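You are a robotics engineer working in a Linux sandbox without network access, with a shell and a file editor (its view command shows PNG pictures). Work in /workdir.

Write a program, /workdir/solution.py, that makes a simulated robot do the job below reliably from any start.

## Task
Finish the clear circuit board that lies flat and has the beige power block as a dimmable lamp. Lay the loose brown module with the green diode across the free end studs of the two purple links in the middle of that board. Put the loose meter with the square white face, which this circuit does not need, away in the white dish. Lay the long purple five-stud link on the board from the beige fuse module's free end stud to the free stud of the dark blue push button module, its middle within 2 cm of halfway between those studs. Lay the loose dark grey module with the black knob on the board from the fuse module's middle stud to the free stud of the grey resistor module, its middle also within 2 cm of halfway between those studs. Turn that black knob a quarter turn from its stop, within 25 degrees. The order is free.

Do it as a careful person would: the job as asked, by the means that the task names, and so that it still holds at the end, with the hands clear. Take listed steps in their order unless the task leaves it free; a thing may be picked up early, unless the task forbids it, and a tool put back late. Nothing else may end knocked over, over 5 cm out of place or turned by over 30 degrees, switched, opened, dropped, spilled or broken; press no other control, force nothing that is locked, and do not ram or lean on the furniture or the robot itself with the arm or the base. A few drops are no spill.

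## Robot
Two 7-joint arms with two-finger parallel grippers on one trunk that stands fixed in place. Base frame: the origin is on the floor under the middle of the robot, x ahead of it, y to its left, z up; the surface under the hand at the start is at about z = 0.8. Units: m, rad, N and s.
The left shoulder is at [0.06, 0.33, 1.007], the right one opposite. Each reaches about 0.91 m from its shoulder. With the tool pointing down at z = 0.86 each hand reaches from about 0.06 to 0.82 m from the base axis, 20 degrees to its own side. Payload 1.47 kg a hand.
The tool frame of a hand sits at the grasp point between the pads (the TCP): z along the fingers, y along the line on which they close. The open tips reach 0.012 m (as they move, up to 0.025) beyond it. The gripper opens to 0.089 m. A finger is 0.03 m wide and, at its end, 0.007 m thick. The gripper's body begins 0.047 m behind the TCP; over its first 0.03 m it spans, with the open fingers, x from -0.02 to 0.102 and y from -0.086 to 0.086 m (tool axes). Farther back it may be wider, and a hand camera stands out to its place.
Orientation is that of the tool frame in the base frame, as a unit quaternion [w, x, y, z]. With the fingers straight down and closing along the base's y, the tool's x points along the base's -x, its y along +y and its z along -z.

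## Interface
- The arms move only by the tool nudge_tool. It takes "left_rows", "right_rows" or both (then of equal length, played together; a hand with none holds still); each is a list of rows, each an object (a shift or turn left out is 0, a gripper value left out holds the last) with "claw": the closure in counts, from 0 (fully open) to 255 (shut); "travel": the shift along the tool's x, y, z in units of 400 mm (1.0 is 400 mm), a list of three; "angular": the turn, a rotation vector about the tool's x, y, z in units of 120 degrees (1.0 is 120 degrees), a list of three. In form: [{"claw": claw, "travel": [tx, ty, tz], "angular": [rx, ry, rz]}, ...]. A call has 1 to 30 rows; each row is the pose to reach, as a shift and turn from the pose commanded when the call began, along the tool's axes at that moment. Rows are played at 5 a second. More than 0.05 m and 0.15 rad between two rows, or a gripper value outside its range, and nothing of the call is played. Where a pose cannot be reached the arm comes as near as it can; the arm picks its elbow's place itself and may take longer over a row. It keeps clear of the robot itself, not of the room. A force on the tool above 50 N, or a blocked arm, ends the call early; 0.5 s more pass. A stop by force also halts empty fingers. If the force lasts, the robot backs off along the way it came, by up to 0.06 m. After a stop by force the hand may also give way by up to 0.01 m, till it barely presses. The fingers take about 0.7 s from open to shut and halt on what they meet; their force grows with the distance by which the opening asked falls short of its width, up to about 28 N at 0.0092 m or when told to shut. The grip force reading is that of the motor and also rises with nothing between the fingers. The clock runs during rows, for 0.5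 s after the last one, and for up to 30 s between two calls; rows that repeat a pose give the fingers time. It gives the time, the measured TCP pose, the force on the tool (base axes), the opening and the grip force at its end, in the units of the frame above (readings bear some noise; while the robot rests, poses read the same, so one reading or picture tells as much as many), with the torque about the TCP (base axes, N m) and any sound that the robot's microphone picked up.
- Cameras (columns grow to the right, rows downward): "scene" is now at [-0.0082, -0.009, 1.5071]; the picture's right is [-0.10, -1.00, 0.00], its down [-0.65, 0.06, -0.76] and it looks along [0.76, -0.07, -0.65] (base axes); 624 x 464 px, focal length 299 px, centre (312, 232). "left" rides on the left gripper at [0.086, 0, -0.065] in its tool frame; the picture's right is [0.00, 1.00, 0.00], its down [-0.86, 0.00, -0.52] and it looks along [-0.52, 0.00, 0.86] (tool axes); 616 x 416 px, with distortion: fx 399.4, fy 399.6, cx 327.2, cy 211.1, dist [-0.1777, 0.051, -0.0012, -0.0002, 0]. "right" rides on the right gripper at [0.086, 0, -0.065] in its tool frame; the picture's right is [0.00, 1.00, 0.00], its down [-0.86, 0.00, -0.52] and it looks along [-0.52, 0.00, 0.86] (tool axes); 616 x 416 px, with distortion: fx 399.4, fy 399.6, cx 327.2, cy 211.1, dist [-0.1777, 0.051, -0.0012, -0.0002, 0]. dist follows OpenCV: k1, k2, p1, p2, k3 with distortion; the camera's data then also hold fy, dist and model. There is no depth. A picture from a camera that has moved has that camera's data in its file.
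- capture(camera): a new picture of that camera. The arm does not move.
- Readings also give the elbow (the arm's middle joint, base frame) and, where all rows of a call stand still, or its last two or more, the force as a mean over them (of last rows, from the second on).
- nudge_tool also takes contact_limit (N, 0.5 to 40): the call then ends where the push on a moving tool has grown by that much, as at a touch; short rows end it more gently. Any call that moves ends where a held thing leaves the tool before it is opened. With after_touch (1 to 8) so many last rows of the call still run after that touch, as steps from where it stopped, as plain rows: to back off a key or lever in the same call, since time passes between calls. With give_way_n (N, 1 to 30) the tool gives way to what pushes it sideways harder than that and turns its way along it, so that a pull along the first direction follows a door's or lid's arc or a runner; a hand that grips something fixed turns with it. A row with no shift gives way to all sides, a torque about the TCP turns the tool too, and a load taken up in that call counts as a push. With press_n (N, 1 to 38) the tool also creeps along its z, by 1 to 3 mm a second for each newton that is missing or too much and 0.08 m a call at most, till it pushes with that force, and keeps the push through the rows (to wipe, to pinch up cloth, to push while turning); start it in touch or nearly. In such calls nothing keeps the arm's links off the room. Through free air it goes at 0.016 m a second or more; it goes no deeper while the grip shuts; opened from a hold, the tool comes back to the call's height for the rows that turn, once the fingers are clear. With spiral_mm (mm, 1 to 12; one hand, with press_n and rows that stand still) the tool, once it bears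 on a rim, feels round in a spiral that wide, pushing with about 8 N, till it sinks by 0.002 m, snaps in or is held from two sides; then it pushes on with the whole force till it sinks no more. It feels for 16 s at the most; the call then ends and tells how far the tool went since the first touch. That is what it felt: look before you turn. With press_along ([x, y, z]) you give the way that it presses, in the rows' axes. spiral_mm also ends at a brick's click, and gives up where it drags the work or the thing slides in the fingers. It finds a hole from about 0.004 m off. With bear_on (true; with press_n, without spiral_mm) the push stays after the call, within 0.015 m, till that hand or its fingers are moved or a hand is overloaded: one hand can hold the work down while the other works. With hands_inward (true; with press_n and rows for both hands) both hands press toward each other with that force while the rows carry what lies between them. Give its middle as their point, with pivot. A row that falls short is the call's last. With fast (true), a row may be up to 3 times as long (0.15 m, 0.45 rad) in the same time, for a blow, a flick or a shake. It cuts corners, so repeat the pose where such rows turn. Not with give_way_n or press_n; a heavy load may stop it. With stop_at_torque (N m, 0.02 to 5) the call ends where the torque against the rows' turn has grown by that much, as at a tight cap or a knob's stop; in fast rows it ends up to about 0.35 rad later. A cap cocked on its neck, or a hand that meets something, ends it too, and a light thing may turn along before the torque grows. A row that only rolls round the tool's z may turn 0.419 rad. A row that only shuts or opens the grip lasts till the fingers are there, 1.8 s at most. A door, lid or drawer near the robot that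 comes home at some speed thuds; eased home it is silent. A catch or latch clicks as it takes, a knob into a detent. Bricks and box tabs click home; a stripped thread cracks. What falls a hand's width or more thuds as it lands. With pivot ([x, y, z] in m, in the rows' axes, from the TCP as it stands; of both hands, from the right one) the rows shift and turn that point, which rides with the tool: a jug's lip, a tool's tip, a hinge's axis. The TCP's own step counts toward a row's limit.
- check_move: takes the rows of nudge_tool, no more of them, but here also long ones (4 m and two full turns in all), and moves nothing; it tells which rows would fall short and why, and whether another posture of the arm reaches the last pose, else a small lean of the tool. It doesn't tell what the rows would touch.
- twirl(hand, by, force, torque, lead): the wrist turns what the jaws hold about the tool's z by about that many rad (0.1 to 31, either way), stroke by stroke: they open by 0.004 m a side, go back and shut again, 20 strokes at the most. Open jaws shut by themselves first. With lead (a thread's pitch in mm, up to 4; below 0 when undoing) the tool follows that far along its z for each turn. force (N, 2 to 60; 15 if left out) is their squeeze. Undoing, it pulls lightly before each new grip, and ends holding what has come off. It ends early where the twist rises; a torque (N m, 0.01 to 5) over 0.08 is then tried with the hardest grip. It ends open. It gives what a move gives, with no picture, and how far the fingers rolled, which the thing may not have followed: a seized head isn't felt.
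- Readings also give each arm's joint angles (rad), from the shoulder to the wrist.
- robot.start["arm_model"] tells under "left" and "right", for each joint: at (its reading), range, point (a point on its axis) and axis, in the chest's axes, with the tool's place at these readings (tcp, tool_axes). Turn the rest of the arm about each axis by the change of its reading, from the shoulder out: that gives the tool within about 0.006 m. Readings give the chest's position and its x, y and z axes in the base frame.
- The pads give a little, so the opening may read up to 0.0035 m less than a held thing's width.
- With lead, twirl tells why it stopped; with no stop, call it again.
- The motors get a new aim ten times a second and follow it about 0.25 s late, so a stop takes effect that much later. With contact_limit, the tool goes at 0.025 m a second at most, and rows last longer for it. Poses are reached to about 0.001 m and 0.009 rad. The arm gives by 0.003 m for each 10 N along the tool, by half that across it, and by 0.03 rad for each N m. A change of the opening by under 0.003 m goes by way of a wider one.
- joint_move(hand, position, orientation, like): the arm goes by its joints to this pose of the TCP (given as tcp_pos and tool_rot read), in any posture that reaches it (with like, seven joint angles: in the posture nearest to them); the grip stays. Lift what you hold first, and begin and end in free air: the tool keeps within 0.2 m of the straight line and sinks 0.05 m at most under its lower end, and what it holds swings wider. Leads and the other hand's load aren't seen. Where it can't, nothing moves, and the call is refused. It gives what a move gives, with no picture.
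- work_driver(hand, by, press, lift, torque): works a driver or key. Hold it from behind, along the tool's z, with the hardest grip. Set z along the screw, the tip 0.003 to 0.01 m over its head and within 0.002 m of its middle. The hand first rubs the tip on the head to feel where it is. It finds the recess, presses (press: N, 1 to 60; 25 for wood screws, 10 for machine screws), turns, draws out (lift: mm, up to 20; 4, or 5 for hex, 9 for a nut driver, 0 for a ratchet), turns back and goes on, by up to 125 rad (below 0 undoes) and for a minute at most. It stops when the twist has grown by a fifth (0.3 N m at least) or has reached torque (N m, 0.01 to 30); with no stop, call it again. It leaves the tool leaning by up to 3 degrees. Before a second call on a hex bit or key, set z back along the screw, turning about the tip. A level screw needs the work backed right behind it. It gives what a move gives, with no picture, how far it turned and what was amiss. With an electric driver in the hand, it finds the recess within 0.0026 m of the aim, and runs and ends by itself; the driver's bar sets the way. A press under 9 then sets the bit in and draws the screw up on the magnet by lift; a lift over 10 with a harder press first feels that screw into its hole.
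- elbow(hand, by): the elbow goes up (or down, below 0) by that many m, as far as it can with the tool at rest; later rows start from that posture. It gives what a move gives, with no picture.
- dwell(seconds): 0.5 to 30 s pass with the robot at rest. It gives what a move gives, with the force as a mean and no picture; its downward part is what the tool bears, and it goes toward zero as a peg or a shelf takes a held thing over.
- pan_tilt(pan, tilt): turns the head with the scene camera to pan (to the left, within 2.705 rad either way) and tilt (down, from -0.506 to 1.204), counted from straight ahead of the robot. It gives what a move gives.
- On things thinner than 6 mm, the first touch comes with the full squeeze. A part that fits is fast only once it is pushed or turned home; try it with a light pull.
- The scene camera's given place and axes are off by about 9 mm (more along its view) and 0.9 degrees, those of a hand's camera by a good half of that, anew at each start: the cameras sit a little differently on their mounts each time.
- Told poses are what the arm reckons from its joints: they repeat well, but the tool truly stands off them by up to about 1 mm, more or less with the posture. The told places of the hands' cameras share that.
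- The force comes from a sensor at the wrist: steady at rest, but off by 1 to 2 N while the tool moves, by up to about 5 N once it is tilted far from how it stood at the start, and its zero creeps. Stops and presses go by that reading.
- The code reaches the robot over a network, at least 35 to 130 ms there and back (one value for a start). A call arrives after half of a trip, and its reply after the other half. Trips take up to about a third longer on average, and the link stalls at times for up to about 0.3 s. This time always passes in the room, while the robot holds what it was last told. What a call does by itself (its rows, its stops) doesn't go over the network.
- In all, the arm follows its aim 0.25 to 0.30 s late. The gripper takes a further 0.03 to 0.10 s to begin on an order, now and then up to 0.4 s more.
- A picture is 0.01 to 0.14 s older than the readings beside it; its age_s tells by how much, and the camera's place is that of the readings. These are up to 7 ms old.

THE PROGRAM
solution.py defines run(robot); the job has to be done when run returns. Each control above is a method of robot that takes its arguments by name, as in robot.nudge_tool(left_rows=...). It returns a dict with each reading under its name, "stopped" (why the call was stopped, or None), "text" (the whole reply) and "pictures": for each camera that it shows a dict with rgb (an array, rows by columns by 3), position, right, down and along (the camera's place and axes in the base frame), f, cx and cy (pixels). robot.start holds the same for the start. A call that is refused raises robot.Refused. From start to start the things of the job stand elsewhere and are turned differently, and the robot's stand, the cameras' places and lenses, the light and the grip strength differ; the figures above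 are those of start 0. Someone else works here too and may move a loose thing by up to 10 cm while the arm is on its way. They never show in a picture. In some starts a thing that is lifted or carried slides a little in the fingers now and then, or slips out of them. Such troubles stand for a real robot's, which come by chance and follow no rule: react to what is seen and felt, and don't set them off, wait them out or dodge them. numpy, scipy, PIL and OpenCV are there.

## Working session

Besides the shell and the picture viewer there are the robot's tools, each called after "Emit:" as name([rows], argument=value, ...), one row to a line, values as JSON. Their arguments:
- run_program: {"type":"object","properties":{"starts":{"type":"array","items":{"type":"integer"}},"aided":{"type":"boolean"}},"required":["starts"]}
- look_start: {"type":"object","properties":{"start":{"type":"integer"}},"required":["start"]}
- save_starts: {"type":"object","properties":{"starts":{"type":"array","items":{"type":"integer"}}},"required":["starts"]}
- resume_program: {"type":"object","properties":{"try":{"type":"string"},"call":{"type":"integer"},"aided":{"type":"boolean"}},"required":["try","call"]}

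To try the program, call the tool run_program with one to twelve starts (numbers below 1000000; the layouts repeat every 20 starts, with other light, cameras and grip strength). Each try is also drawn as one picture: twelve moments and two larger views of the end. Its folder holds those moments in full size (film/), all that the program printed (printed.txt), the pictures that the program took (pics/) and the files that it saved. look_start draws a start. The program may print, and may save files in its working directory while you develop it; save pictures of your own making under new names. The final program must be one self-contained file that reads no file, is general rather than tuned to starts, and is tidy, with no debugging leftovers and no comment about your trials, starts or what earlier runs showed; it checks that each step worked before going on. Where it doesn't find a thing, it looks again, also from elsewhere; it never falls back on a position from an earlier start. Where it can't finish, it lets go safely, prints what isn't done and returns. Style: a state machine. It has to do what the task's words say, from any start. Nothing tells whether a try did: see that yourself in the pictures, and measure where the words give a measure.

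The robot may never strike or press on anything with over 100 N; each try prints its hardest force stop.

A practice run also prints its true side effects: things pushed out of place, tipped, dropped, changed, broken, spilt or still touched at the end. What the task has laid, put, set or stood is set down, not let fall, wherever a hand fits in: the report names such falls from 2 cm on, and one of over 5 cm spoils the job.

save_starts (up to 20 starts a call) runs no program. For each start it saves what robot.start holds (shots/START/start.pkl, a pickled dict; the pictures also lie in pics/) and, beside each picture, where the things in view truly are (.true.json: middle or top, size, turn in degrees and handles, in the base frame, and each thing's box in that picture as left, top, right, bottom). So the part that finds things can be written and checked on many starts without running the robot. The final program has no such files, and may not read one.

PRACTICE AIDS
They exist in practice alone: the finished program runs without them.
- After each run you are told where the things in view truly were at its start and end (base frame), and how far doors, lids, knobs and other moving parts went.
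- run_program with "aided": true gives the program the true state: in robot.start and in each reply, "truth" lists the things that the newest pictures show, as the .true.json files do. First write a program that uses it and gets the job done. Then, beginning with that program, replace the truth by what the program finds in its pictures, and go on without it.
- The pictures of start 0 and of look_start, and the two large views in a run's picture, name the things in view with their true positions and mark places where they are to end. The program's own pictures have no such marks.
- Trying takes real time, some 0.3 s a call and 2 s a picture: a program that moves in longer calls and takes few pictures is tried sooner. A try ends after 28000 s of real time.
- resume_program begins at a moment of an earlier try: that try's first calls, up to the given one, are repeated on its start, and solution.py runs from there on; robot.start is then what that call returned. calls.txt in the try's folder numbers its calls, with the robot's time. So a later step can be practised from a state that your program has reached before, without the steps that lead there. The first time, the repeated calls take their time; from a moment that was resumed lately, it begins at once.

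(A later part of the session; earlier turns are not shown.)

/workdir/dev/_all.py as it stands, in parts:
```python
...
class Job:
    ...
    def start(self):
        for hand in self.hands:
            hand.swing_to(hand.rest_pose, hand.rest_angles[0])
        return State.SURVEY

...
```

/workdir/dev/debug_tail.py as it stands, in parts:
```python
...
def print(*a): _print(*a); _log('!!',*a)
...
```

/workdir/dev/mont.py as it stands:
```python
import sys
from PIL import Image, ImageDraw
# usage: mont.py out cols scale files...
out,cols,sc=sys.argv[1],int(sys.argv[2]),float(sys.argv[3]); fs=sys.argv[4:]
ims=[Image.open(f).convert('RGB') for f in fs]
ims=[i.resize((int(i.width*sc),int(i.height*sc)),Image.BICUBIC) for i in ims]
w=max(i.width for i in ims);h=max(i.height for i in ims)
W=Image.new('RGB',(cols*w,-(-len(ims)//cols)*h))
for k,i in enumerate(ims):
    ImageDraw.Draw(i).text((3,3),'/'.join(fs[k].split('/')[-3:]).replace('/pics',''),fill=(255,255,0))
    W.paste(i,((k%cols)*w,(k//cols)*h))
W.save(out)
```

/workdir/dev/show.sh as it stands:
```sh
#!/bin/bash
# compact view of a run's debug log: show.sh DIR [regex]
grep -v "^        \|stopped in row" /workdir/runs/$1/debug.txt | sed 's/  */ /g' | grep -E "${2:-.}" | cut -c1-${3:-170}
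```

Emit:
run_program(starts=[12,13,16,17,19,15,24,27], aided=true)

```text
start 12: the program ran to its end; ended at 306 s after 197 calls; force stops 0; side effects: none; picture: runs/017_start12/film.png
truly, at the start (base frame, m): green diode module middle [0.591, 0.084, 0.805], turned -59.0 degrees; middle diode gap top [0.656, -0.101, 0.818], turned -90.0 degrees; meter module middle [0.742, -0.254, 0.809], turned -90.0 degrees; weighing dish top [0.462, -0.409, 0.802], turned 88.0 degrees; five-stud link middle [0.675, -0.29, 0.805], turned -90.0 degrees; flat circuit board middle [0.698, -0.101, 0.804], turned -90.0 degrees; speed control module middle [0.47, -0.16, 0.806], turned 0.0 degrees; speed knob middle [0.47, -0.16, 0.821], turned to 0.0 degrees (shut 0.0, open 180.0); power plug middle [0.606, -0.02, 0.839], turned -90.0 degrees; slide switch middle [0.572, -0.07, 0.825], slid to 0.0 (shut 0.0, open 0.006); slide switch module middle [0.572, -0.073, 0.816], turned -90.0 degrees; power block middle [0.6, -0.031, 0.817], turned -90.0 degrees; three-stud link middle [0.628, -0.073, 0.816], turned -90.0 degrees; fuse module middle [0.572, -0.129, 0.809], turned -90.0 degrees; weighing dish middle [0.462, -0.409, 0.807], turned 88.0 degrees; two-stud link middle [0.642, -0.073, 0.809], turned 0.0 degrees
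truly, at the end (base frame, m): green diode module middle [0.656, -0.101, 0.826], turned 1.0 degrees; middle diode gap top [0.656, -0.101, 0.818], turned -90.0 degrees; meter module middle [0.463, -0.409, 0.813], turned -92.0 degrees; weighing dish top [0.462, -0.409, 0.802], turned 88.0 degrees; five-stud link middle [0.629, -0.157, 0.818], turned -180.0 degrees; flat circuit board middle [0.698, -0.101, 0.804], turned -90.0 degrees; speed control module middle [0.601, -0.128, 0.819], turned 180.0 degrees
truly, parts that move: speed knob turns from 0 (shut) to 180 (open) degrees: 0 at the start, 0 to 88.4 on the way, 88.3 at the end; slide switch slides from 0 (shut) to 6 (open) mm: 0 at the start, 0 to 0 on the way, 0 at the end; push button slides from 0 (shut) to 2 (open) mm: -0 at the start, -0 to -0 on the way, -0 at the end; meter needle turns from 0 (shut) to 95 (open) degrees: 0 at the start, 0 to 0 on the way, 0 at the end
All parts are in place and the knob is set.

start 13: the program ran to its end; ended at 400 s after 245 calls; force stops 0; side effects: none; picture: runs/017_start13/film.png
truly, at the start (base frame, m): green diode module middle [0.52, 0.142, 0.805], turned 94.0 degrees; middle diode gap top [0.556, -0.051, 0.818], turned -90.0 degrees; meter module middle [0.642, -0.204, 0.809], turned -90.0 degrees; weighing dish top [0.296, -0.238, 0.802], turned -127.0 degrees; five-stud link middle [0.562, -0.234, 0.805], turned -90.0 degrees; flat circuit board middle [0.598, -0.051, 0.804], turned -90.0 degrees; speed control module middle [0.37, -0.11, 0.806], turned 0.0 degrees; speed knob middle [0.37, -0.11, 0.821], turned to 0.0 degrees (shut 0.0, open 180.0); power plug middle [0.507, 0.03, 0.839], turned -90.0 degrees; slide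 switch middle [0.472, -0.02, 0.825], slid to 0.0 (shut 0.0, open 0.006); slide switch module middle [0.472, -0.023, 0.816], turned -90.0 degrees; power block middle [0.501, 0.019, 0.817], turned -90.0 degrees; three-stud link middle [0.528, -0.023, 0.816], turned -90.0 degrees; fuse module middle [0.472, -0.079, 0.809], turned -90.0 degrees; two-stud link middle [0.542, -0.023, 0.809], turned 0.0 degrees; clear spacer middle [0.528, -0.051, 0.809], turned -90.0 degrees
truly, at the end (base frame, m): green diode module middle [0.557, -0.051, 0.826], turned 0.0 degrees; middle diode gap top [0.556, -0.051, 0.818], turned -90.0 degrees; meter module middle [0.297, -0.238, 0.813], turned -126.0 degrees; weighing dish top [0.296, -0.238, 0.802], turned -127.0 degrees; five-stud link middle [0.53, -0.107, 0.818], turned 0.0 degrees; flat circuit board middle [0.598, -0.051, 0.804], turned -90.0 degrees; speed control module middle [0.5, -0.079, 0.819], turned 180.0 degrees; speed knob middle [0.5, -0.079, 0.834], turned to 88.8 degrees (shut 0.0, open 180.0); weighing dish middle [0.296, -0.238, 0.807], turned -127.0 degrees
truly, parts that move: speed knob turns from 0 (shut) to 180 (open) degrees: 0 at the start, 0 to 88.8 on the way, 88.8 at the end; slide switch slides from 0 (shut) to 6 (open) mm: 0 at the start, 0 to 0 on the way, 0 at the end; meter needle turns from 0 (shut) to 95 (open) degrees: 0 at the start, 0 to 0.1 on the way, 0 at the end; push button slides from 0 (shut) to 2 (open) mm: -0 at the start, -0 to -0 on the way, -0 at the end; supply switch turns from -12 (shut) to 12 (open) degrees: -12 at the start, -12 to -12 on the way, -12 at the end
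GRASP: the link slipped out of the fingers
GRASP: the link slipped out of the fingers
CARRY: the link slipped out of the fingers
FIND: stopped (right hand): the held thing left the tool; the commanded pose is now the measured one
All parts are in place and the knob is set.

start 16: the program ran to its end; ended at 328 s after 205 calls; force stops 0; side effects: none; picture: runs/017_start16/film.png
truly, at the start (base frame, m): green diode module middle [0.567, 0.184, 0.805], turned 176.0 degrees; middle diode gap top [0.606, -0.001, 0.818], turned -90.0 degrees; meter module middle [0.692, -0.154, 0.809], turned -90.0 degrees; weighing dish top [0.313, -0.068, 0.802], turned -85.0 degrees; five-stud link middle [0.63, -0.22, 0.805], turned -90.0 degrees; flat circuit board middle [0.648, -0.001, 0.804], turned -90.0 degrees; speed control module middle [0.42, -0.06, 0.806], turned 0.0 degrees; speed knob middle [0.42, -0.06, 0.821], turned to 0.0 degrees (shut 0.0, open 180.0); weighing dish middle [0.313, -0.068, 0.807], turned -85.0 degrees; reed switch module middle [0.551, 0.772, 0.817], turned -90.0 degrees; fuse module middle [0.522, -0.029, 0.809], turned -90.0 degrees; three-stud link middle [0.607, 0.772, 0.816], turned -90.0 degrees; battery block middle [0.579, 0.814, 0.816], turned -90.0 degrees; slide switch middle [0.523, 0.03, 0.825], slid to 0.0 (shut 0.0, open 0.006); slide switch module middle [0.523, 0.027, 0.816], turned -90.0 degrees; resistor module middle [0.606, -0.029, 0.81], turned 180.0 degrees
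truly, at the end (base frame, m): green diode module middle [0.606, -0.001, 0.826], turned 0.0 degrees; middle diode gap top [0.607, -0.001, 0.818], turned -90.0 degrees; meter module middle [0.313, -0.067, 0.813], turned -84.0 degrees; weighing dish top [0.313, -0.068, 0.802], turned -85.0 degrees; five-stud link middle [0.579, -0.057, 0.818], turned 180.0 degrees; flat circuit board middle [0.649, -0.001, 0.804], turned -90.0 degrees; speed control module middle [0.551, -0.029, 0.819], turned 0.0 degrees; meter needle middle [0.308, -0.062, 0.821], turned to 0.0 degrees (shut 0.0, open 95.0); weighing dish middle [0.313, -0.068, 0.807], turned -85.0 degrees
truly, parts that move: speed knob turns from 0 (shut) to 180 (open) degrees: 0 at the start, 0 to 90 on the way, 90 at the end; slide switch slides from 0 (shut) to 6 (open) mm: 0 at the start, 0 to 0 on the way, 0 at the end; supply switch turns from -12 (shut) to 12 (open) degrees: -12 at the start, -12 to -12 on the way, -12 at the end; push button slides from 0 (shut) to 2 (open) mm: -0 at the start, -0 to -0 on the way, -0 at the end; meter needle turns from 0 (shut) to 95 (open) degrees: 0 at the start, 0 to 0 on the way, 0 at the end
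GRASP: the link slipped out of the fingers
All parts are in place and the knob is set.

start 17: the program ran to its end; ended at 323 s after 201 calls; force stops 0; side effects: none; picture: runs/017_start17/film.png
truly, at the start (base frame, m): green diode module middle [0.544, 0.19, 0.805], turned 114.0 degrees; middle diode gap top [0.606, -0.001, 0.818], turned -90.0 degrees; meter module middle [0.692, -0.154, 0.809], turned -90.0 degrees; weighing dish top [0.479, -0.18, 0.802], turned 178.0 degrees; five-stud link middle [0.629, -0.185, 0.805], turned -90.0 degrees; flat circuit board middle [0.648, -0.001, 0.804], turned -90.0 degrees; speed control module middle [0.42, -0.06, 0.806], turned 0.0 degrees; speed knob middle [0.42, -0.06, 0.821], turned to 0.0 degrees (shut 0.0, open 180.0); weighing dish middle [0.479, -0.18, 0.807], turned 178.0 degrees; power plug middle [0.557, 0.08, 0.839], turned -90.0 degrees; slide switch middle [0.523, 0.03, 0.825], slid to 0.0 (shut 0.0, open 0.006); slide switch module middle [0.523, 0.027, 0.816], turned -90.0 degrees; power block middle [0.551, 0.069, 0.817], turned -90.0 degrees; fuse module middle [0.522, -0.029, 0.809], turned -90.0 degrees; three-stud link middle [0.579, 0.027, 0.816], turned -90.0 degrees; two-stud link middle [0.593, 0.027, 0.809], turned 0.0 degrees
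truly, at the end (base frame, m): green diode module middle [0.607, -0.001, 0.826], turned 0.0 degrees; middle diode gap top [0.607, -0.001, 0.818], turned -90.0 degrees; meter module middle [0.48, -0.18, 0.813], turned 178.0 degrees; weighing dish top [0.479, -0.18, 0.802], turned 178.0 degrees; five-stud link middle [0.579, -0.057, 0.818], turned -180.0 degrees; flat circuit board middle [0.649, -0.001, 0.804], turned -90.0 degrees; speed control module middle [0.551, -0.029, 0.819], turned -180.0 degrees; speed knob middle [0.551, -0.029, 0.834], turned to 88.9 degrees (shut 0.0, open 180.0); meter needle middle [0.485, -0.175, 0.821], turned to 0.0 degrees (shut 0.0, open 95.0); weighing dish middle [0.479, -0.18, 0.807], turned 178.0 degrees
truly, parts that move: speed knob turns from 0 (shut) to 180 (open) degrees: 0 at the start, 0 to 89 on the way, 88.9 at the end; slide switch slides from 0 (shut) to 6 (open) mm: 0 at the start, 0 to 0 on the way, 0 at the end; push button slides from 0 (shut) to 2 (open) mm: -0 at the start, -0 to -0 on the way, -0 at the end; meter needle turns from 0 (shut) to 95 (open) degrees: 0 at the start, 0 to 0.1 on the way, 0 at the end
All parts are in place and the knob is set.

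start 19: the program ran to its end; ended at 320 s after 200 calls; force stops 0; side effects: none; picture: runs/017_start19/film.png
truly, at the start (base frame, m): green diode module middle [0.55, 0.2, 0.805], turned 0.0 degrees; middle diode gap top [0.606, -0.001, 0.818], turned -90.0 degrees; meter module middle [0.692, -0.154, 0.809], turned -90.0 degrees; weighing dish top [0.379, -0.224, 0.802], turned 144.0 degrees; five-stud link middle [0.623, -0.175, 0.805], turned -90.0 degrees; flat circuit board middle [0.648, -0.001, 0.804], turned -90.0 degrees; speed control module middle [0.42, -0.06, 0.806], turned 0.0 degrees; speed knob middle [0.42, -0.06, 0.821], turned to 0.0 degrees (shut 0.0, open 180.0); power plug middle [0.557, 0.08, 0.839], turned -90.0 degrees; slide switch middle [0.523, 0.03, 0.825], slid to 0.0 (shut 0.0, open 0.006); slide switch module middle [0.523, 0.027, 0.816], turned -90.0 degrees; weighing dish middle [0.379, -0.224, 0.807], turned 144.0 degrees; power block middle [0.551, 0.069, 0.817], turned -90.0 degrees; fuse module middle [0.522, -0.029, 0.809], turned -90.0 degrees; three-stud link middle [0.579, 0.027, 0.816], turned -90.0 degrees; two-stud link middle [0.593, 0.027, 0.809], turned 0.0 degrees
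truly, at the end (base frame, m): green diode module middle [0.607, -0.001, 0.826], turned 0.0 degrees; middle diode gap top [0.607, -0.001, 0.818], turned -90.0 degrees; meter module middle [0.379, -0.224, 0.813], turned 145.0 degrees; weighing dish top [0.379, -0.224, 0.802], turned 144.0 degrees; five-stud link middle [0.579, -0.057, 0.818], turned 180.0 degrees; flat circuit board middle [0.649, -0.001, 0.804], turned -90.0 degrees; speed control module middle [0.493, -0.046, 0.806], turned 96.0 degrees; speed knob middle [0.493, -0.046, 0.821], turned to 89.5 degrees (shut 0.0, open 180.0); weighing dish middle [0.379, -0.224, 0.807], turned 144.0 degrees
truly, parts that move: speed knob turns from 0 (shut) to 180 (open) degrees: 0 at the start, 0 to 89.5 on the way, 89.5 at the end; slide switch slides from 0 (shut) to 6 (open) mm: 0 at the start, 0 to 0 on the way, 0 at the end; push button slides from 0 (shut) to 2 (open) mm: -0 at the start, -0 to -0 on the way, -0 at the end; meter needle turns from 0 (shut) to 95 (open) degrees: 0 at the start, 0 to 0 on the way, 0 at the end
CARRY: the dimmer slipped out of the fingers
PLAN: no hand can get a grip on the dimmer
PLAN: no hand can get a grip on the dimmer
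PLAN: no hand can get a grip on the dimmer
PLAN: no hand can get a grip on the dimmer
PLAN: no hand can get a grip on the dimmer
PLAN: no hand can get a grip on the dimmer
PLAN: no hand can get a grip on the dimmer
Not done: the dimmer is not in its place

start 15: the program ran to its end; ended at 350 s after 231 calls; force stops 0; side effects: none; picture: runs/017_start15/film.png
truly, at the start (base frame, m): green diode module middle [0.646, 0.217, 0.805], turned 95.0 degrees; middle diode gap top [0.707, 0.049, 0.818], turned -90.0 degrees; meter module middle [0.792, -0.104, 0.809], turned -90.0 degrees; weighing dish top [0.521, -0.323, 0.802], turned -25.0 degrees; five-stud link middle [0.719, -0.178, 0.805], turned -90.0 degrees; flat circuit board middle [0.749, 0.049, 0.804], turned -90.0 degrees; speed control module middle [0.52, -0.01, 0.806], turned 0.0 degrees; speed knob middle [0.52, -0.01, 0.821], turned to 0.0 degrees (shut 0.0, open 180.0); reed switch module middle [0.651, 0.822, 0.817], turned -90.0 degrees; three-stud link middle [0.707, 0.822, 0.816], turned -90.0 degrees; battery block middle [0.679, 0.864, 0.816], turned -90.0 degrees; three-stud link middle [0.679, 0.906, 0.816], turned 0.0 degrees; weighing dish middle [0.521, -0.323, 0.807], turned -25.0 degrees; fan middle [0.735, 0.906, 0.84], turned to -0.0 degrees (shut 0.0, open 360.0)
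truly, at the end (base frame, m): green diode module middle [0.707, 0.049, 0.826], turned 0.0 degrees; middle diode gap top [0.707, 0.049, 0.818], turned -90.0 degrees; meter module middle [0.521, -0.324, 0.813], turned 156.0 degrees; weighing dish top [0.521, -0.323, 0.802], turned -25.0 degrees; five-stud link middle [0.678, -0.007, 0.818], turned 0.0 degrees; flat circuit board middle [0.749, 0.049, 0.804], turned -90.0 degrees; speed control module middle [0.65, 0.02, 0.819], turned 180.0 degrees; speed knob middle [0.65, 0.022, 0.834], turned to 88.6 degrees (shut 0.0, open 180.0)
truly, parts that move: speed knob turns from 0 (shut) to 180 (open) degrees: 0 at the start, 0 to 88.6 on the way, 88.6 at the end; fan turns from 0 (shut) to 360 (open) degrees: -0 at the start, -0 to -0 on the way, -0 at the end; slide switch slides from 0 (shut) to 6 (open) mm: 0 at the start, 0 to 0 on the way, 0 at the end; supply switch turns from -12 (shut) to 12 (open) degrees: -12 at the start, -12 to -12 on the way, -12 at the end; push button slides from 0 (shut) to 2 (open) mm: -0 at the start, -0 to -0 on the way, -0 at the end; meter needle turns from 0 (shut) to 95 (open) degrees: 0 at the start, 0 to 0.3 on the way, 0.1 at the end
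CARRY: the diode slipped out of the fingers
FIND: stopped (left hand): the held thing left the tool; the commanded pose is now the measured one
All parts are in place and the knob is set.

start 24: the program ran to its end; ended at 427 s after 269 calls; force stops 0; side effects: none; picture: runs/017_start24/film.png
truly, at the start (base frame, m): green diode module middle [0.7, 0.15, 0.805], turned 0.0 degrees; middle diode gap top [0.756, -0.051, 0.818], turned -90.0 degrees; meter module middle [0.842, -0.204, 0.809], turned -90.0 degrees; weighing dish top [0.468, -0.444, 0.802], turned 3.0 degrees; five-stud link middle [0.798, -0.249, 0.805], turned -90.0 degrees; flat circuit board middle [0.798, -0.051, 0.804], turned -90.0 degrees; speed control module middle [0.57, -0.11, 0.806], turned 0.0 degrees; speed knob middle [0.57, -0.11, 0.821], turned to 0.0 degrees (shut 0.0, open 180.0); weighing dish middle [0.468, -0.444, 0.807], turned 3.0 degrees; reed switch module middle [0.701, 0.722, 0.817], turned -90.0 degrees
truly, at the end (base frame, m): green diode module middle [0.757, -0.051, 0.826], turned 0.0 degrees; middle diode gap top [0.756, -0.051, 0.818], turned -90.0 degrees; meter module middle [0.468, -0.444, 0.813], turned -176.0 degrees; weighing dish top [0.468, -0.444, 0.802], turned 3.0 degrees; five-stud link middle [0.728, -0.107, 0.818], turned -180.0 degrees; flat circuit board middle [0.798, -0.051, 0.804], turned -90.0 degrees; speed control module middle [0.7, -0.079, 0.819], turned 0.0 degrees; speed knob middle [0.7, -0.077, 0.834], turned to 93.2 degrees (shut 0.0, open 180.0)
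truly, parts that move: speed knob turns from 0 (shut) to 180 (open) degrees: 0 at the start, 0 to 93.2 on the way, 93.2 at the end; supply switch turns from -12 (shut) to 12 (open) degrees: -12 at the start, -12 to -12 on the way, -12 at the end; slide switch slides from 0 (shut) to 6 (open) mm: 0 at the start, 0 to 0 on the way, 0 at the end; push button slides from 0 (shut) to 2 (open) mm: -0 at the start, -0 to -0 on the way, -0 at the end; meter needle turns from 0 (shut) to 95 (open) degrees: 0 at the start, 0 to 0.1 on the way, 0.1 at the end
CARRY: the link can't be set down there with this grip
All parts are in place and the knob is set.

start 27: the program ran to its end; ended at 329 s after 210 calls; force stops 0; side effects: none; picture: runs/017_start27/film.png
truly, at the start (base frame, m): green diode module middle [0.698, 0.066, 0.805], turned 92.0 degrees; middle diode gap top [0.756, -0.101, 0.818], turned -90.0 degrees; meter module middle [0.842, -0.254, 0.809], turned -90.0 degrees; weighing dish top [0.538, -0.296, 0.802], turned 164.0 degrees; five-stud link middle [0.78, -0.32, 0.805], turned -90.0 degrees; flat circuit board middle [0.798, -0.101, 0.804], turned -90.0 degrees; speed control module middle [0.57, -0.16, 0.806], turned 0.0 degrees; speed knob middle [0.57, -0.16, 0.821], turned to 0.0 degrees (shut 0.0, open 180.0); weighing dish middle [0.538, -0.296, 0.807], turned 164.0 degrees; reed switch module middle [0.701, 0.672, 0.817], turned -90.0 degrees; fuse module middle [0.672, -0.129, 0.809], turned -90.0 degrees
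truly, at the end (base frame, m): green diode module middle [0.756, -0.101, 0.826], turned 0.0 degrees; middle diode gap top [0.756, -0.101, 0.818], turned -90.0 degrees; meter module middle [0.538, -0.296, 0.813], turned 164.0 degrees; weighing dish top [0.538, -0.296, 0.802], turned 164.0 degrees; five-stud link middle [0.728, -0.157, 0.818], turned 0.0 degrees; flat circuit board middle [0.798, -0.101, 0.804], turned -90.0 degrees; speed control module middle [0.701, -0.129, 0.819], turned 0.0 degrees
truly, parts that move: speed knob turns from 0 (shut) to 180 (open) degrees: 0 at the start, 0 to 88.4 on the way, 88.4 at the end; slide switch slides from 0 (shut) to 6 (open) mm: 0 at the start, 0 to 0 on the way, 0 at the end; supply switch turns from -12 (shut) to 12 (open) degrees: -12 at the start, -12 to -12 on the way, -12 at the end; push button slides from 0 (shut) to 2 (open) mm: -0 at the start, -0 to -0 on the way, -0 at the end; meter needle turns from 0 (shut) to 95 (open) degrees: 0 at the start, 0 to 0.1 on the way, 0.1 at the end
GRASP: the fingers shut to 0.000 m on the link
All parts are in place and the knob is set.
```

```bash
cd /workdir/dev && ./show.sh 017_start19 | sed -n '22,50p'; echo; ./show.sh 017_start13 | grep -A50 -m1 "== plan link" | grep -v "^== \(find\|recover\|approach\|plan\)"
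```

```text
== plan dimmer call 68 t=126.6 cpu=45
 pick right [ 0. 0. 26.1 0. 0. 0. ] 0.035 
== approach dimmer call 68 t=126.6 cpu=45
 [72] locate dimmer True [421.1 -60.1 800. -0.3 0. 0. ] ERR [ 1.1 -0.1 0. ] yaw 0.7 tilt 0.0/0 89.5 home False knob 86.99999999999996
== grasp dimmer call 72 t=132.0 cpu=46
 felt table at 0.8 [-0.1 0.1 0.6]
 pinched 0.0211 tool err [-0.4 -0.3 -0.5 -0.2 0.3 0. ] [ 0.3 0.3 -0.1]
 [80] held dimmer vs plan [ 0.2 -0.1 -0.8 0.5 0.2 0. ] w 0.0211 ERR [ 0.3 0.4 -0.7] yaw 0.4 tilt 0.3/0 89.5 off 
== carry dimmer call 80 t=144.5 cpu=47
 [82] joint_move stopped: stopped (right hand): the held thing left the tool; the commanded pose is now the measured one
!! CARRY: the dimmer slipped out of the fingers
== recover dimmer call 82 t=149.4 cpu=47
== find dimmer call 82 t=149.4 cpu=47
 [86] locate dimmer True [493.1 -46.4 800. 96.1 0. 0. ] ERR [ 0.1 -0.4 0. ] yaw 0.1 tilt 0.0/0 89.5 home False knob 89.99999999999997
== plan dimmer call 86 t=154.4 cpu=48
!! PLAN: no hand can get a grip on the dimmer
== recover dimmer call 86 t=154.4 cpu=49
== find dimmer call 86 t=154.4 cpu=49
 [88] locate dimmer True [493.2 -46.4 800. 96.1 0. 0. ] ERR [ 0.2 -0.4 0. ] yaw 0.1 tilt 0.0/0 89.5 home False knob 89.99999999999997
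== plan dimmer call 88 t=157.5 cpu=50
!! PLAN: no hand can get a grip on the dimmer
== recover dimmer call 88 t=157.5 cpu=51
== find dimmer call 88 t=157.5 cpu=51
 [90] locate dimmer True [493. -46.5 800. 96.1 0. 0. ] ERR [-0. -0.5 0. ] yaw 0.1 tilt 0.0/0 89.5 home False knob 89.99999999999997
== plan dimmer call 90 t=160.5 cpu=52
!! PLAN: no hand can get a grip on the dimmer
== recover dimmer call 90 t=160.5 cpu=53
== find dimmer call 90 t=160.5 cpu=53
 [92] locate dimmer True [492.9 -46.3 800. 96.2 0. 0. ] ERR [-0.1 -0.3 0. ] yaw 0.2 tilt 0.0/0 89.5 home False knob 89.99999999999997

 pick right [28. 0. 26.3 0. 0. 0. ] 0.028 
 [98] locate link True [ 561.5 -233.1 800. 90.2 0. 0. ] ERR [-0.5 0.9 0. ] yaw 0.2 tilt 0.0/0 home False 
== grasp link call 98 t=181.8 cpu=51
 felt table at 0.8006 [-0.4 -0.5 0.4]
 pinched 0.0141 tool err [-0.6 -0.2 -0.3 -0.2 -0.1 -0.1] [-0.6 0.1 -0.1]
!! GRASP: the link slipped out of the fingers
 [108] locate link True [ 560.5 -232.1 800. 90.1 0. 0. ] ERR [-0.5 0.9 0. ] yaw 0.1 tilt 0.0/0 home False 
 pick right [28. 0. 26.3 0. 0. 0. ] 0.028 
 [111] locate link True [ 560.2 -231.7 800. 90.2 0. 0. ] ERR [-0.8 1.3 0. ] yaw 0.2 tilt 0.0/0 home False 
== grasp link call 111 t=203.7 cpu=54
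 felt table at 0.8008 [-0.7 -0.3 0.3]
 pinched 0.0141 tool err [ 0.3 -0. -0.2 -0.1 0.2 -0.1] [-0.6 -0.2 0.2]
!! GRASP: the link slipped out of the fingers
 [121] locate link True [ 560. -232.9 800. 90.2 0. 0. ] ERR [0. 0.1 0. ] yaw 0.2 tilt 0.0/0 home False 
 pick right [28. 0. 26.3 0. 0. 0. ] 0.028 
 [124] locate link True [ 559.5 -232.5 800. 90.2 0. 0. ] ERR [-0.5 0.5 0. ] yaw 0.2 tilt 0.0/0 home False 
== grasp link call 124 t=226.1 cpu=57
 felt table at 0.8005 [-0.4 -0.4 0.1]
 pinched 0.0141 tool err [ 0.7 -0.1 -0.1 -0.1 -0.2 -0.4] [-0.5 -0.3 0. ]
 [132] held link vs plan [-1.3 0.1 -0.7 0. 0.1 -0.2] w 0.0141 ERR [-0.7 0.7 -0.7] yaw 0.3 tilt 0.6/0 off [-59.7 155.4 27.3 -90. 0.3 -0.6]
== carry link call 132 t=238.1 cpu=57
 [133] joint_move stopped: stopped (right hand): the held thing left the tool; the commanded pose is now the measured one
!! CARRY: the link slipped out of the fingers
 [134] joint_move stopped: stopped (right hand): the held thing left the tool; the commanded pose is now the measured one
!! FIND: stopped (right hand): the held thing left the tool; the commanded pose is now the measured one
 [137] locate link True [ 551. -185.5 801.7 69.1 -1.6 -1.5] ERR [-0.2 0.5 -0.3] yaw 0.1 tilt 2.2/2 home False 
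 pick right [-28. 0. 26.3 180. 0. 0. ] 0.028 
 [141] locate link True [ 551.4 -185.1 800.6 68.9 -2.4 0.1] ERR [ 0.4 0.7 -1.4] yaw -0.1 tilt 2.4/2 home False 
== grasp link call 141 t=252.4 cpu=61
 felt table at 0.8007 [-0.7 -0.4 0.6]
 pinched 0.0141 tool err [-0.3 0.1 -0.8 0.1 -0.2 -0.3] [-0.7 -0.2 0.1]
 [149] held link vs plan [-0.2 0.2 -0.6 0.6 0.2 -0. ] w 0.0141 ERR [-0.3 2.2 -1.4] yaw 0.4 tilt 2.3/2 off [ 22.3 -78.7 27.6 69.1 -2.3 0.3]
== carry link call 149 t=264.8 cpu=61
== align link call 152 t=270.9 cpu=61
 [153] held link vs plan [-0.7 -0.2 -2.3 0. 4.2 0.6] w 0.0141 ERR [-2.2 1.2 -1.6] yaw -0.1 tilt 3.9/4 off [-0.2 -0.2 35.4 -0.5 3.9 0.7]
```

```bash
cd /workdir && ls runs/017_start19 runs/017_start19/film; ls runs/017_start19/pics | tr '\n' ' ' | cut -c1-900
```

```text
runs/017_start19:
calls.txt
debug.txt
film
film.png
log.pkl
pics
printed.txt
solution.py

runs/017_start19/film:
00_0s.png
01_18s.png
02_40s.png
03_58s.png
04_79s.png
05_99s.png
06_130s.png
07_157s.png
08_188s.png
09_226s.png
10_282s.png
11_320s.png
000_left.json 000_left.png 000_right.json 000_right.png 000_scene.json 000_scene.png 006_scene.json 006_scene.png 015_left.json 015_left.png 018_left.json 018_left.png 021_left.json 021_left.png 037_right.json 037_right.png 040_right.json 040_right.png 043_right.json 043_right.png 049_right.json 049_right.png 054_right.json 054_right.png 059_right.json 059_right.png 062_right.json 062_right.png 069_right.json 069_right.png 076_right.json 076_right.png 086_right.json 086_right.png 091_right.json 091_right.png 100_right.json 100_right.png 107_right.json 107_right.png 110_right.json 110_right.png 112_right.json 112_right.png 114_right.json 114_right.png 117_right.json 117_right.png 119_right.json 119_right.png 121_right.json 121_right.png 127_right.json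 127_right.png 136_right.json 136_right.png 139_right.json 139_right.png 142_right.json 142_right.png 148_right.json 148_right.png 154_right
```

```bash
cd /workdir/dev && cat logs.py; python3 mont.py /tmp/m.png 2 1 ../runs/017_start19/pics/107_right.png ../runs/017_start19/pics/100_right.png
```

```text
from lib import *
def run_dir(run):
    a,_,b=str(run).partition('_'); return glob.glob(f'/workdir/runs/{int(a):03d}_start{b or "*"}')[0]
def pics(run):
    """all hand pictures of a run with their logged info"""
    d=run_dir(run); log=pickle.load(open(d+'/log.pkl','rb'))
    files=sorted(f[:-4] for f in glob.glob(d+'/pics/*.png'))
    caps=[n for n,k,_ in log if k=='capture']
    files=files[-len(caps):]
    info={n:v for n,k,v in log if k=='pic'}
    for n,f in zip(caps,files):
        yield n,f,info.get(n)
def mkpic(f,i):
    c=load(f)
    if i is None: return Picture(c)
    p=Picture(c,i['corr'])
    for box in finger_boxes(i['opening']): p.hide(apply(i['pose'],box))
    return p
def crop(p,pt,half=.05,size=400,rgb=None):
    c=p.project(np.array([pt]))[0]; r=half*p.pixels_per_metre(np.array(pt))
    s=size/2/r; M=np.float32([[s,0,size/2-s*c[0]],[0,s,size/2-s*c[1]]])
    im=cv2.warpAffine(np.uint8(np.clip(p.rgb,0,255)),M,(size,size),flags=cv2.INTER_CUBIC)
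    return im,(lambda P: p.project(P)@M[:,:2].T+M[:,2])
def rect(p,n,P,z=PLATE,sc=10000,pad=.006,gamma=.7):
    m=MODELS[n]; hx,hy=m.half+pad
    xs,ys=np.meshgrid(np.arange(-hx,hx,1/sc),np.arange(hy,-hy,-1/sc))
    im=p.sample(p.project(apply(P,np.stack([xs,ys,xs*0+z],-1))))[0]; im=np.uint8(255*np.clip(im/255,0,1)**gamma)
    for q in m.points:
        if abs(q[2]-z)<.001: cv2.circle(im,(int(round((q[0]+hx)*sc)),int(round((hy-q[1])*sc))),2,(0,255,0),-1)
    return im
class FakeRobot: Refused=RuntimeError
def restore(run,call):
    """a Job as it stood after that call"""
    d=run_dir(run); r=FakeRobot(); r.start=start(int(d.split('start')[1])%20); J=Job(r)
    for n,k,v in pickle.load(open(d+'/log.pkl','rb')):
        if n>call: break
        if 'left_tcp_pos' in v:
            for h in J.hands: h.load=None; h.note(v)
        if k=='pic':
            J.bench.poses=dict(v['poses']); h=J.hand=J.hands[HANDS.index(v['hand'])]; h.correction=v['corr']; h.grip=v['grip']; J.part=v['part']; load=v['load']
    J.hand.load=load
    return J
```

View /tmp/m.png

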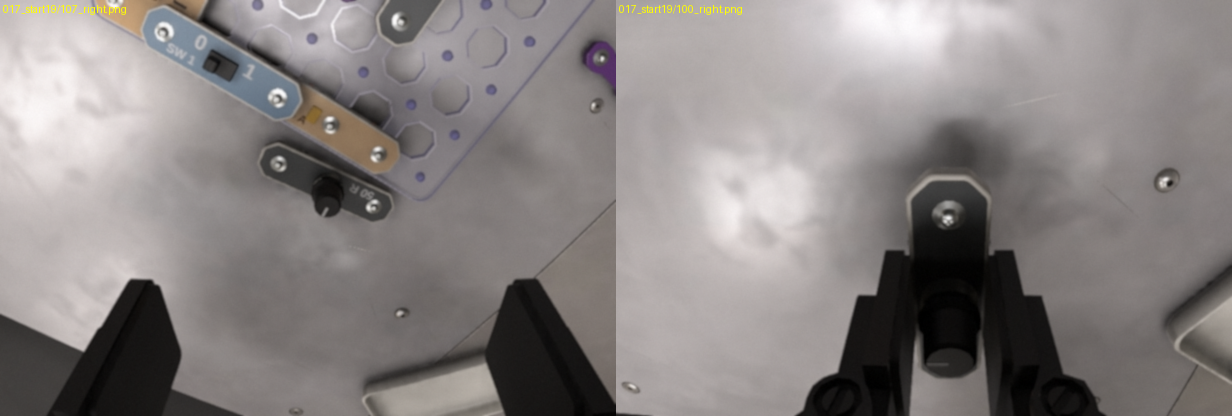

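```bash
cd /workdir && sed -n '97,108p' runs/017_start13/calls.txt | cut -c1-250; cd dev; python3 - <<'E'
from logs import *
import re
for d in sorted(glob.glob('/workdir/runs/0*/debug.txt')):
    L=open(d).read().split('\n')
    for i,l in enumerate(L):
        if l.startswith('== grasp'):
            pk=[x for x in L[:i] if x.strip().startswith('pick')][-1]
            blk=[x for x in L[i+1:i+12] if 'stopped in row' not in x]
            j=next((k for k,x in enumerate(blk) if x.startswith('== ')),len(blk)); blk=blk[:j]
            if 'link' in l: print(d.split('/')[3],re.sub(' +',' ',pk)[6:50],'|',' '.join(re.sub(' +',' ',x)[:42] for x in blk if 'felt' in x or 'held' in x or '!!' in x))
E
```

```text
97 181.8 s joint_move
98 182.0 s capture
99 184.1 s nudge_tool
100 185.9 s nudge_tool
101 187.6 s nudge_tool
102 190.0 s nudge_tool
103 191.1 s nudge_tool
104 192.1 s nudge_tool
105 194.3 s nudge_tool
106 196.7 s joint_move
107 198.2 s nudge_tool
108 198.3 s capture
013_start11 right [28. 0. 26.5 0. 0. 0. ] 0.028  |  [109] held link vs plan [-0.3 0. -1.1 0.4
013_start14 right [-28. 0. 26.5 0. 0. 0. ] 0.028  |  [114] held link vs plan [-0.1 -0. -0.1 0.
013_start15 right [-28. 0. 28.7 0. 10. 0. ] 0.028  |  [108] held link vs plan [-0.2 0. -0.9 0.4
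013_start18 right [-28. 0. 28.7 0. 10. 0. ] 0.028  |  [104] held link vs plan [-0.5 -0.1 -0.4 -
013_start2 right [28. 0. 26.5 0. 0. 0. ] 0.028  |  [98] held link vs plan [-0.7 -0.1 -0.9 -0
013_start4 right [-26.7 0.6 30.6 25. 30. -0. ] 0.043  | !! GRASP: the fingers shut to 0.000 m on t
013_start4 right [ 0. 3. 30.2 178.9 -9.9 6.1] 0.028  | !! GRASP: the fingers shut to 0.000 m on t
013_start4 right [ -26.7 0.6 30.6 -155. -30. 0. ] 0.043 | !! GRASP: the fingers shut to 0.000 m on t
013_start4 right [ -26.7 0.6 30.6 -155. -30. 0. ] 0.043 | !! GRASP: the fingers shut to 0.000 m on t
013_start4 right [ 56. 3. 30.2 178.9 -9.9 6.1] 0.028  | !! GRASP: the fingers shut to 0.000 m on t
013_start4 right [ -26.7 0.6 30.6 -155. -30. 0. ] 0.043 | !! GRASP: the fingers shut to 0.000 m on t
013_start4 right [ -26.7 0.6 30.6 -155. -30. 0. ] 0.043 | !! GRASP: the fingers shut to 0.000 m on t
013_start4 right [ -26.7 0.6 30.6 -155. -30. 0. ] 0.043 | !! GRASP: the fingers shut to 0.000 m on t
015_start4 right [-34. 3.7 29.9 178.6 -9.9 8.1] 0.021  |  felt table at 0.7974 [-0.3 -0.2 0. ]  [156] held link vs plan [ 1.6 0.4 0.9 -0.
015_start7 right [-6. 1.8 28.9 -0.7 10. -4.1] 0.021  |  felt table at 0.8001 [-0.2 0. 0.4]  [111] held link vs plan [ 0.2 -0. 0.1 0.3
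016_start10 right [28. 0. 26.3 0. 0. 0. ] 0.028  |  felt table at 0.8007 [0.4 0.3 0.2] !! GRASP: the link slipped out of the fing
016_start10 right [28. 0. 26.3 0. 0. 0. ] 0.028  |  felt table at 0.8007 [0. 0.5 0.5]  [125] held link vs plan [-0.7 0.5 -1. -0.
016_start2 right [ 34. 0. 28.5 0. -10. 0. ] 0.028  |  felt table at 0.8004 [ 0.1 -0.7 0.5]  [106] held link vs plan [-0.7 -0.2 -0.3 -
016_start3 right [28. 0. 26.3 0. 0. 0. ] 0.028  |  felt table at 0.8009 [-0.2 0. 0.1]  [111] held link vs plan [-1.1 0.3 -0.5 -0
016_start5 right [-34. 0. 28.5 0. 10. 0. ] 0.028  |  felt table at 0.8004 [-0.1 -0.5 0.5] !! GRASP: the link slipped out of the fing
016_start5 right [-34. 0. 28.5 0. 10. 0. ] 0.028  |  felt table at 0.8003 [ 0. -0.3 0.4]  [135] held link vs plan [-0.2 -0. -1.2 -0
016_start8 right [28. 0. 26.3 0. 0. 0. ] 0.028  |  felt table at 0.8003 [-0.3 0. 0.7]  [106] held link vs plan [ 0. 0.3 -0.6 -0.
016_start9 right [ 0. 0. 26.3 0. 0. 0. ] 0.028  |  felt table at 0.8002 [-0.2 0.1 0.4]  [109] held link vs plan [-0.6 -0.1 -0. -0
017_start12 right [28. 0. 26.3 0. 0. 0. ] 0.028  |  felt table at 0.8007 [0.7 0. 0.1]  [113] held link vs plan [-0.9 -0. -0.7 0.
017_start13 right [28. 0. 26.3 0. 0. 0. ] 0.028  |  felt table at 0.8006 [-0.4 -0.5 0.4] !! GRASP: the link slipped out of the fing
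017_start13 right [28. 0. 26.3 0. 0. 0. ] 0.028  |  felt table at 0.8008 [-0.7 -0.3 0.3] !! GRASP: the link slipped out of the fing
017_start13 right [28. 0. 26.3 0. 0. 0. ] 0.028  |  felt table at 0.8005 [-0.4 -0.4 0.1]  [132] held link vs plan [-1.3 0.1 -0.7 0.
017_start13 right [-28. 0. 26.3 180. 0. 0. ] 0.028  |  felt table at 0.8007 [-0.7 -0.4 0.6]  [149] held link vs plan [-0.2 0.2 -0.6 0.
017_start15 right [-34. 0. 28.5 0. 10. 0. ] 0.028  |  felt table at 0.7996 [0. 0.3 0.2]  [115] held link vs plan [-0.6 -0.1 -0. 0.
017_start16 right [28. 0. 26.3 0. 0. 0. ] 0.028  |  felt table at 0.8005 [-0.1 0.1 0.6] !! GRASP: the link slipped out of the fing
017_start16 right [28. 0. 26.3 0. 0. 0. ] 0.028  |  felt table at 0.8004 [ 0.5 -0.3 0.9]  [118] held link vs plan [-0.9 0.5 -0.8 0.
017_start17 right [28. 0. 26.3 0. 0. 0. ] 0.028  |  felt table at 0.8 [0.6 0.3 0.5]  [109] held link vs plan [-1.4 -0.1 -0.5 -
017_start19 right [ 0. 0. 26.3 0. 0. 0. ] 0.028  |  felt table at 0.8004 [0.4 0.1 0.5]  [111] held link vs plan [-0.5 0.1 -1.1 -0
017_start24 right [ 0. 3.5 27.7 180. 0. 8. ] 0.021  |  felt table at 0.8 [ 0.2 0.1 -0.2]  [144] held link vs plan [ 0.9 0.7 -0.5 0.
017_start24 right [ 34. 0. 28.5 0. -10. 0. ] 0.028  |  felt table at 0.8003 [-0.3 0. 0.4]  [170] held link vs plan [-0.3 -0.1 -0.1 -
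017_start27 right [-6. 1.8 28.9 -0.7 10. -4.1] 0.021  |  felt table at 0.8002 [-0.2 0. 0.6] !! GRASP: the fingers shut to 0.000 m on t
017_start27 right [-6. 0. 28.5 0. 10. 0. ] 0.028  |  felt table at 0.8002 [-0.2 0.3 0.2]  [126] held link vs plan [-0.5 0.2 -1. 0. 
```

```bash
cd /workdir && cat > solution.py <<'E'
import numpy as np
def run(robot):
    print(robot.start['right_width'],robot.start['right_gripper_force'],robot.start['right_tcp_pos'])
    def show():
        r=robot.capture(camera='right')
        t=[t for t in r['truth'] if t['name']=='five-stud link']
        print(r['t'],r['right_tcp_pos'],r['right_width'],r['right_gripper_force'],[(x['centre'],x['yaw'],x['tilt']) for x in t])
    show()
    for k in range(7):
        r=robot.nudge_tool(right_rows=[{'travel':[0,0,-0.006/0.4]}]); print(r['stopped']); show()
E
```

```text
(no output)
```

Emit:
resume_program(try="017_start13", call=104, aided=true)

```text
start 13: the program crashed; ended at 192 s after 1 calls; force stops 0; side effects: long link is still touched; picture: runs/018_start13/film.png
truly, at the start (base frame, m): green diode module middle [0.52, 0.142, 0.805], turned 94.0 degrees; middle diode gap top [0.556, -0.051, 0.818], turned -90.0 degrees; meter module middle [0.642, -0.204, 0.809], turned -90.0 degrees; weighing dish top [0.296, -0.238, 0.802], turned -127.0 degrees; five-stud link middle [0.562, -0.234, 0.805], turned -90.0 degrees; flat circuit board middle [0.598, -0.051, 0.804], turned -90.0 degrees; speed control module middle [0.37, -0.11, 0.806], turned 0.0 degrees; speed knob middle [0.37, -0.11, 0.821], turned to 0.0 degrees (shut 0.0, open 180.0); power plug middle [0.507, 0.03, 0.839], turned -90.0 degrees; slide switch middle [0.472, -0.02, 0.825], slid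 to 0.0 (shut 0.0, open 0.006); slide switch module middle [0.472, -0.023, 0.816], turned -90.0 degrees; power block middle [0.501, 0.019, 0.817], turned -90.0 degrees; three-stud link middle [0.528, -0.023, 0.816], turned -90.0 degrees; fuse module middle [0.472, -0.079, 0.809], turned -90.0 degrees; two-stud link middle [0.542, -0.023, 0.809], turned 0.0 degrees; clear spacer middle [0.528, -0.051, 0.809], turned -90.0 degrees
truly, at the end (base frame, m): green diode module middle [0.52, 0.142, 0.805], turned 94.0 degrees; middle diode gap top [0.556, -0.051, 0.818], turned -90.0 degrees; meter module middle [0.642, -0.204, 0.809], turned -90.0 degrees; weighing dish top [0.296, -0.238, 0.802], turned -127.0 degrees; five-stud link middle [0.562, -0.234, 0.805], turned -90.0 degrees; flat circuit board middle [0.598, -0.051, 0.804], turned -90.0 degrees; speed control module middle [0.5, -0.079, 0.819], turned -180.0 degrees; speed knob middle [0.5, -0.078, 0.834], turned to 88.8 degrees (shut 0.0, open 180.0); meter needle middle [0.637, -0.199, 0.817], turned to 0.0 degrees (shut 0.0, open 95.0); push button middle [0.612, -0.107, 0.818], slid to -0.0 (shut 0.0, open 0.002); push button module middle [0.612, -0.107, 0.809], turned 180.0 degrees; resistor module middle [0.556, -0.079, 0.81], turned 180.0 degrees; two-stud link middle [0.64, -0.093, 0.816], turned -90.0 degrees; two-stud link middle [0.584, -0.065, 0.816], turned -90.0 degrees; clear spacer middle [0.64, -0.079, 0.809], turned -90.0 degrees; fuse module middle [0.472, -0.079, 0.809], turned -90.0 degrees
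truly, parts that move: speed knob turns from 0 (shut) to 180 (open) degrees: 0 at the start, 0 to 88.8 on the way, 88.8 at the end; slide switch slides from 0 (shut) to 6 (open) mm: 0 at the start, 0 to 0 on the way, 0 at the end; push button slides from 0 (shut) to 2 (open) mm: -0 at the start, -0 to -0 on the way, -0 at the end; meter needle turns from 0 (shut) to 95 (open) degrees: 0 at the start, 0 to 0 on the way, 0 at the end
0.0141 23.7 [0.5617, -0.2058, 0.8264]
Traceback (most recent call last):
  File "solution.py", line 8, in run
    show()
    ~~~~^^
  File "solution.py", line 7, in show
    print(r['t'],r['right_tcp_pos'],r['right_width'],r['right_gripper_force'],[(x['centre'],x['yaw'],x['tilt']) for x in t])
          ~^^^^^
KeyError: 't'
```

```bash
cd /workdir && cat > solution.py <<'E'
import numpy as np
def run(robot):
    def show(r):
        c=robot.capture(camera='right')
        t=[t for t in c['truth'] if t['name']=='five-stud link']
        print(r['t'],r['right_tcp_pos'],r['right_width'],r['right_gripper_force'],r['stopped'],[(x['centre'],x['yaw'],x['tilt']) for x in t])
    show(robot.start)
    for k in range(7):
        show(robot.nudge_tool(right_rows=[{'travel':[0,0,-0.006/0.4]}]))
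E
```

```text
(no output)
```

Emit:
resume_program(try="017_start13", call=104, aided=true)

```text
start 13: the program ran to its end; ended at 199 s after 15 calls; force stops 0; side effects: long link is still touched; picture: runs/019_start13/film.png
truly, at the start (base frame, m): green diode module middle [0.52, 0.142, 0.805], turned 94.0 degrees; middle diode gap top [0.556, -0.051, 0.818], turned -90.0 degrees; meter module middle [0.642, -0.204, 0.809], turned -90.0 degrees; weighing dish top [0.296, -0.238, 0.802], turned -127.0 degrees; five-stud link middle [0.562, -0.234, 0.805], turned -90.0 degrees; flat circuit board middle [0.598, -0.051, 0.804], turned -90.0 degrees; speed control module middle [0.37, -0.11, 0.806], turned 0.0 degrees; speed knob middle [0.37, -0.11, 0.821], turned to 0.0 degrees (shut 0.0, open 180.0); power plug middle [0.507, 0.03, 0.839], turned -90.0 degrees; slide switch middle [0.472, -0.02, 0.825], slid to 0.0 (shut 0.0, open 0.006); slide switch module middle [0.472, -0.023, 0.816], turned -90.0 degrees; power block middle [0.501, 0.019, 0.817], turned -90.0 degrees; three-stud link middle [0.528, -0.023, 0.816], turned -90.0 degrees; fuse module middle [0.472, -0.079, 0.809], turned -90.0 degrees; two-stud link middle [0.542, -0.023, 0.809], turned 0.0 degrees; clear spacer middle [0.528, -0.051, 0.809], turned -90.0 degrees
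truly, at the end (base frame, m): green diode module middle [0.52, 0.142, 0.805], turned 94.0 degrees; middle diode gap top [0.556, -0.051, 0.818], turned -90.0 degrees; meter module middle [0.642, -0.204, 0.809], turned -90.0 degrees; weighing dish top [0.296, -0.238, 0.802], turned -127.0 degrees; five-stud link middle [0.561, -0.234, 0.847], turned -90.0 degrees; flat circuit board middle [0.598, -0.051, 0.804], turned -90.0 degrees; speed control module middle [0.5, -0.079, 0.819], turned 180.0 degrees; meter needle middle [0.637, -0.199, 0.817], turned to 0.0 degrees (shut 0.0, open 95.0); push button module middle [0.612, -0.107, 0.809], turned 180.0 degrees; resistor module middle [0.556, -0.079, 0.81], turned 180.0 degrees; two-stud link middle [0.584, -0.065, 0.816], turned -90.0 degrees; fuse module middle [0.472, -0.079, 0.809], turned -90.0 degrees; white diode module middle [0.64, -0.051, 0.826], turned -90.0 degrees; two-stud link middle [0.57, -0.023, 0.816], turned 0.0 degrees; three-stud link middle [0.528, -0.023, 0.816], turned -90.0 degrees; resistor module middle [0.612, -0.023, 0.81], turned 0.0 degrees
truly, parts that move: speed knob turns from 0 (shut) to 180 (open) degrees: 0 at the start, 0 to 0 on the way, 0 at the end; slide switch slides from 0 (shut) to 6 (open) mm: 0 at the start, 0 to 0 on the way, 0 at the end; meter needle turns from 0 (shut) to 95 (open) degrees: 0 at the start, 0 to 0 on the way, 0 at the end
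192.1 [0.5617, -0.2058, 0.8264] 0.0141 23.7 None [([0.562, -0.234, 0.805], -90.0, 0)]
193.1 [0.5616, -0.2061, 0.833] 0.0141 23.9 None [([0.562, -0.234, 0.812], -90.0, 0)]
194.1 [0.5613, -0.2059, 0.8389] 0.0141 24.3 None [([0.561, -0.234, 0.818], -90.0, 0)]
195.1 [0.5611, -0.2058, 0.8447] 0.0141 24.2 None [([0.561, -0.234, 0.824], -90.0, 0)]
196.1 [0.5616, -0.2061, 0.8513] 0.0141 24.0 None [([0.561, -0.234, 0.83], -90.0, 0)]
197.1 [0.561, -0.2054, 0.8563] 0.0141 23.6 None [([0.561, -0.234, 0.835], -90.0, 0)]
198.1 [0.5616, -0.2054, 0.863] 0.0141 24.1 None [([0.562, -0.234, 0.842], -90.0, 0)]
199.1 [0.5613, -0.2054, 0.8686] 0.0141 24.4 None [([0.561, -0.234, 0.847], -90.0, 0)]
```

```bash
cd /workdir && cat > solution.py <<'E'
import numpy as np
def run(robot):
    def show(r,pic=True):
        t=[t for t in robot.capture(camera='right')['truth'] if t['name']=='five-stud link'] if pic else []
        print(r['t'],r['right_tcp_pos'][2],r['right_width'],r['right_gripper_force'],r['stopped'],[(x['centre'],x['yaw'],x['tilt']) for x in t])
    for k in range(8):
        rows=[{'travel':[0,0,-z/0.4]} for z in list(np.linspace(0,.04,7)[1:])+[.04]]
        show(robot.nudge_tool(right_rows=rows))
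        robot.nudge_tool(right_rows=[{'travel':[0,0,-r['travel'][2]]} for r in rows])
        robot.nudge_tool(right_rows=[{'claw':175}])
        robot.nudge_tool(right_rows=[{'claw':255}])
E
```

```text
(no output)
```

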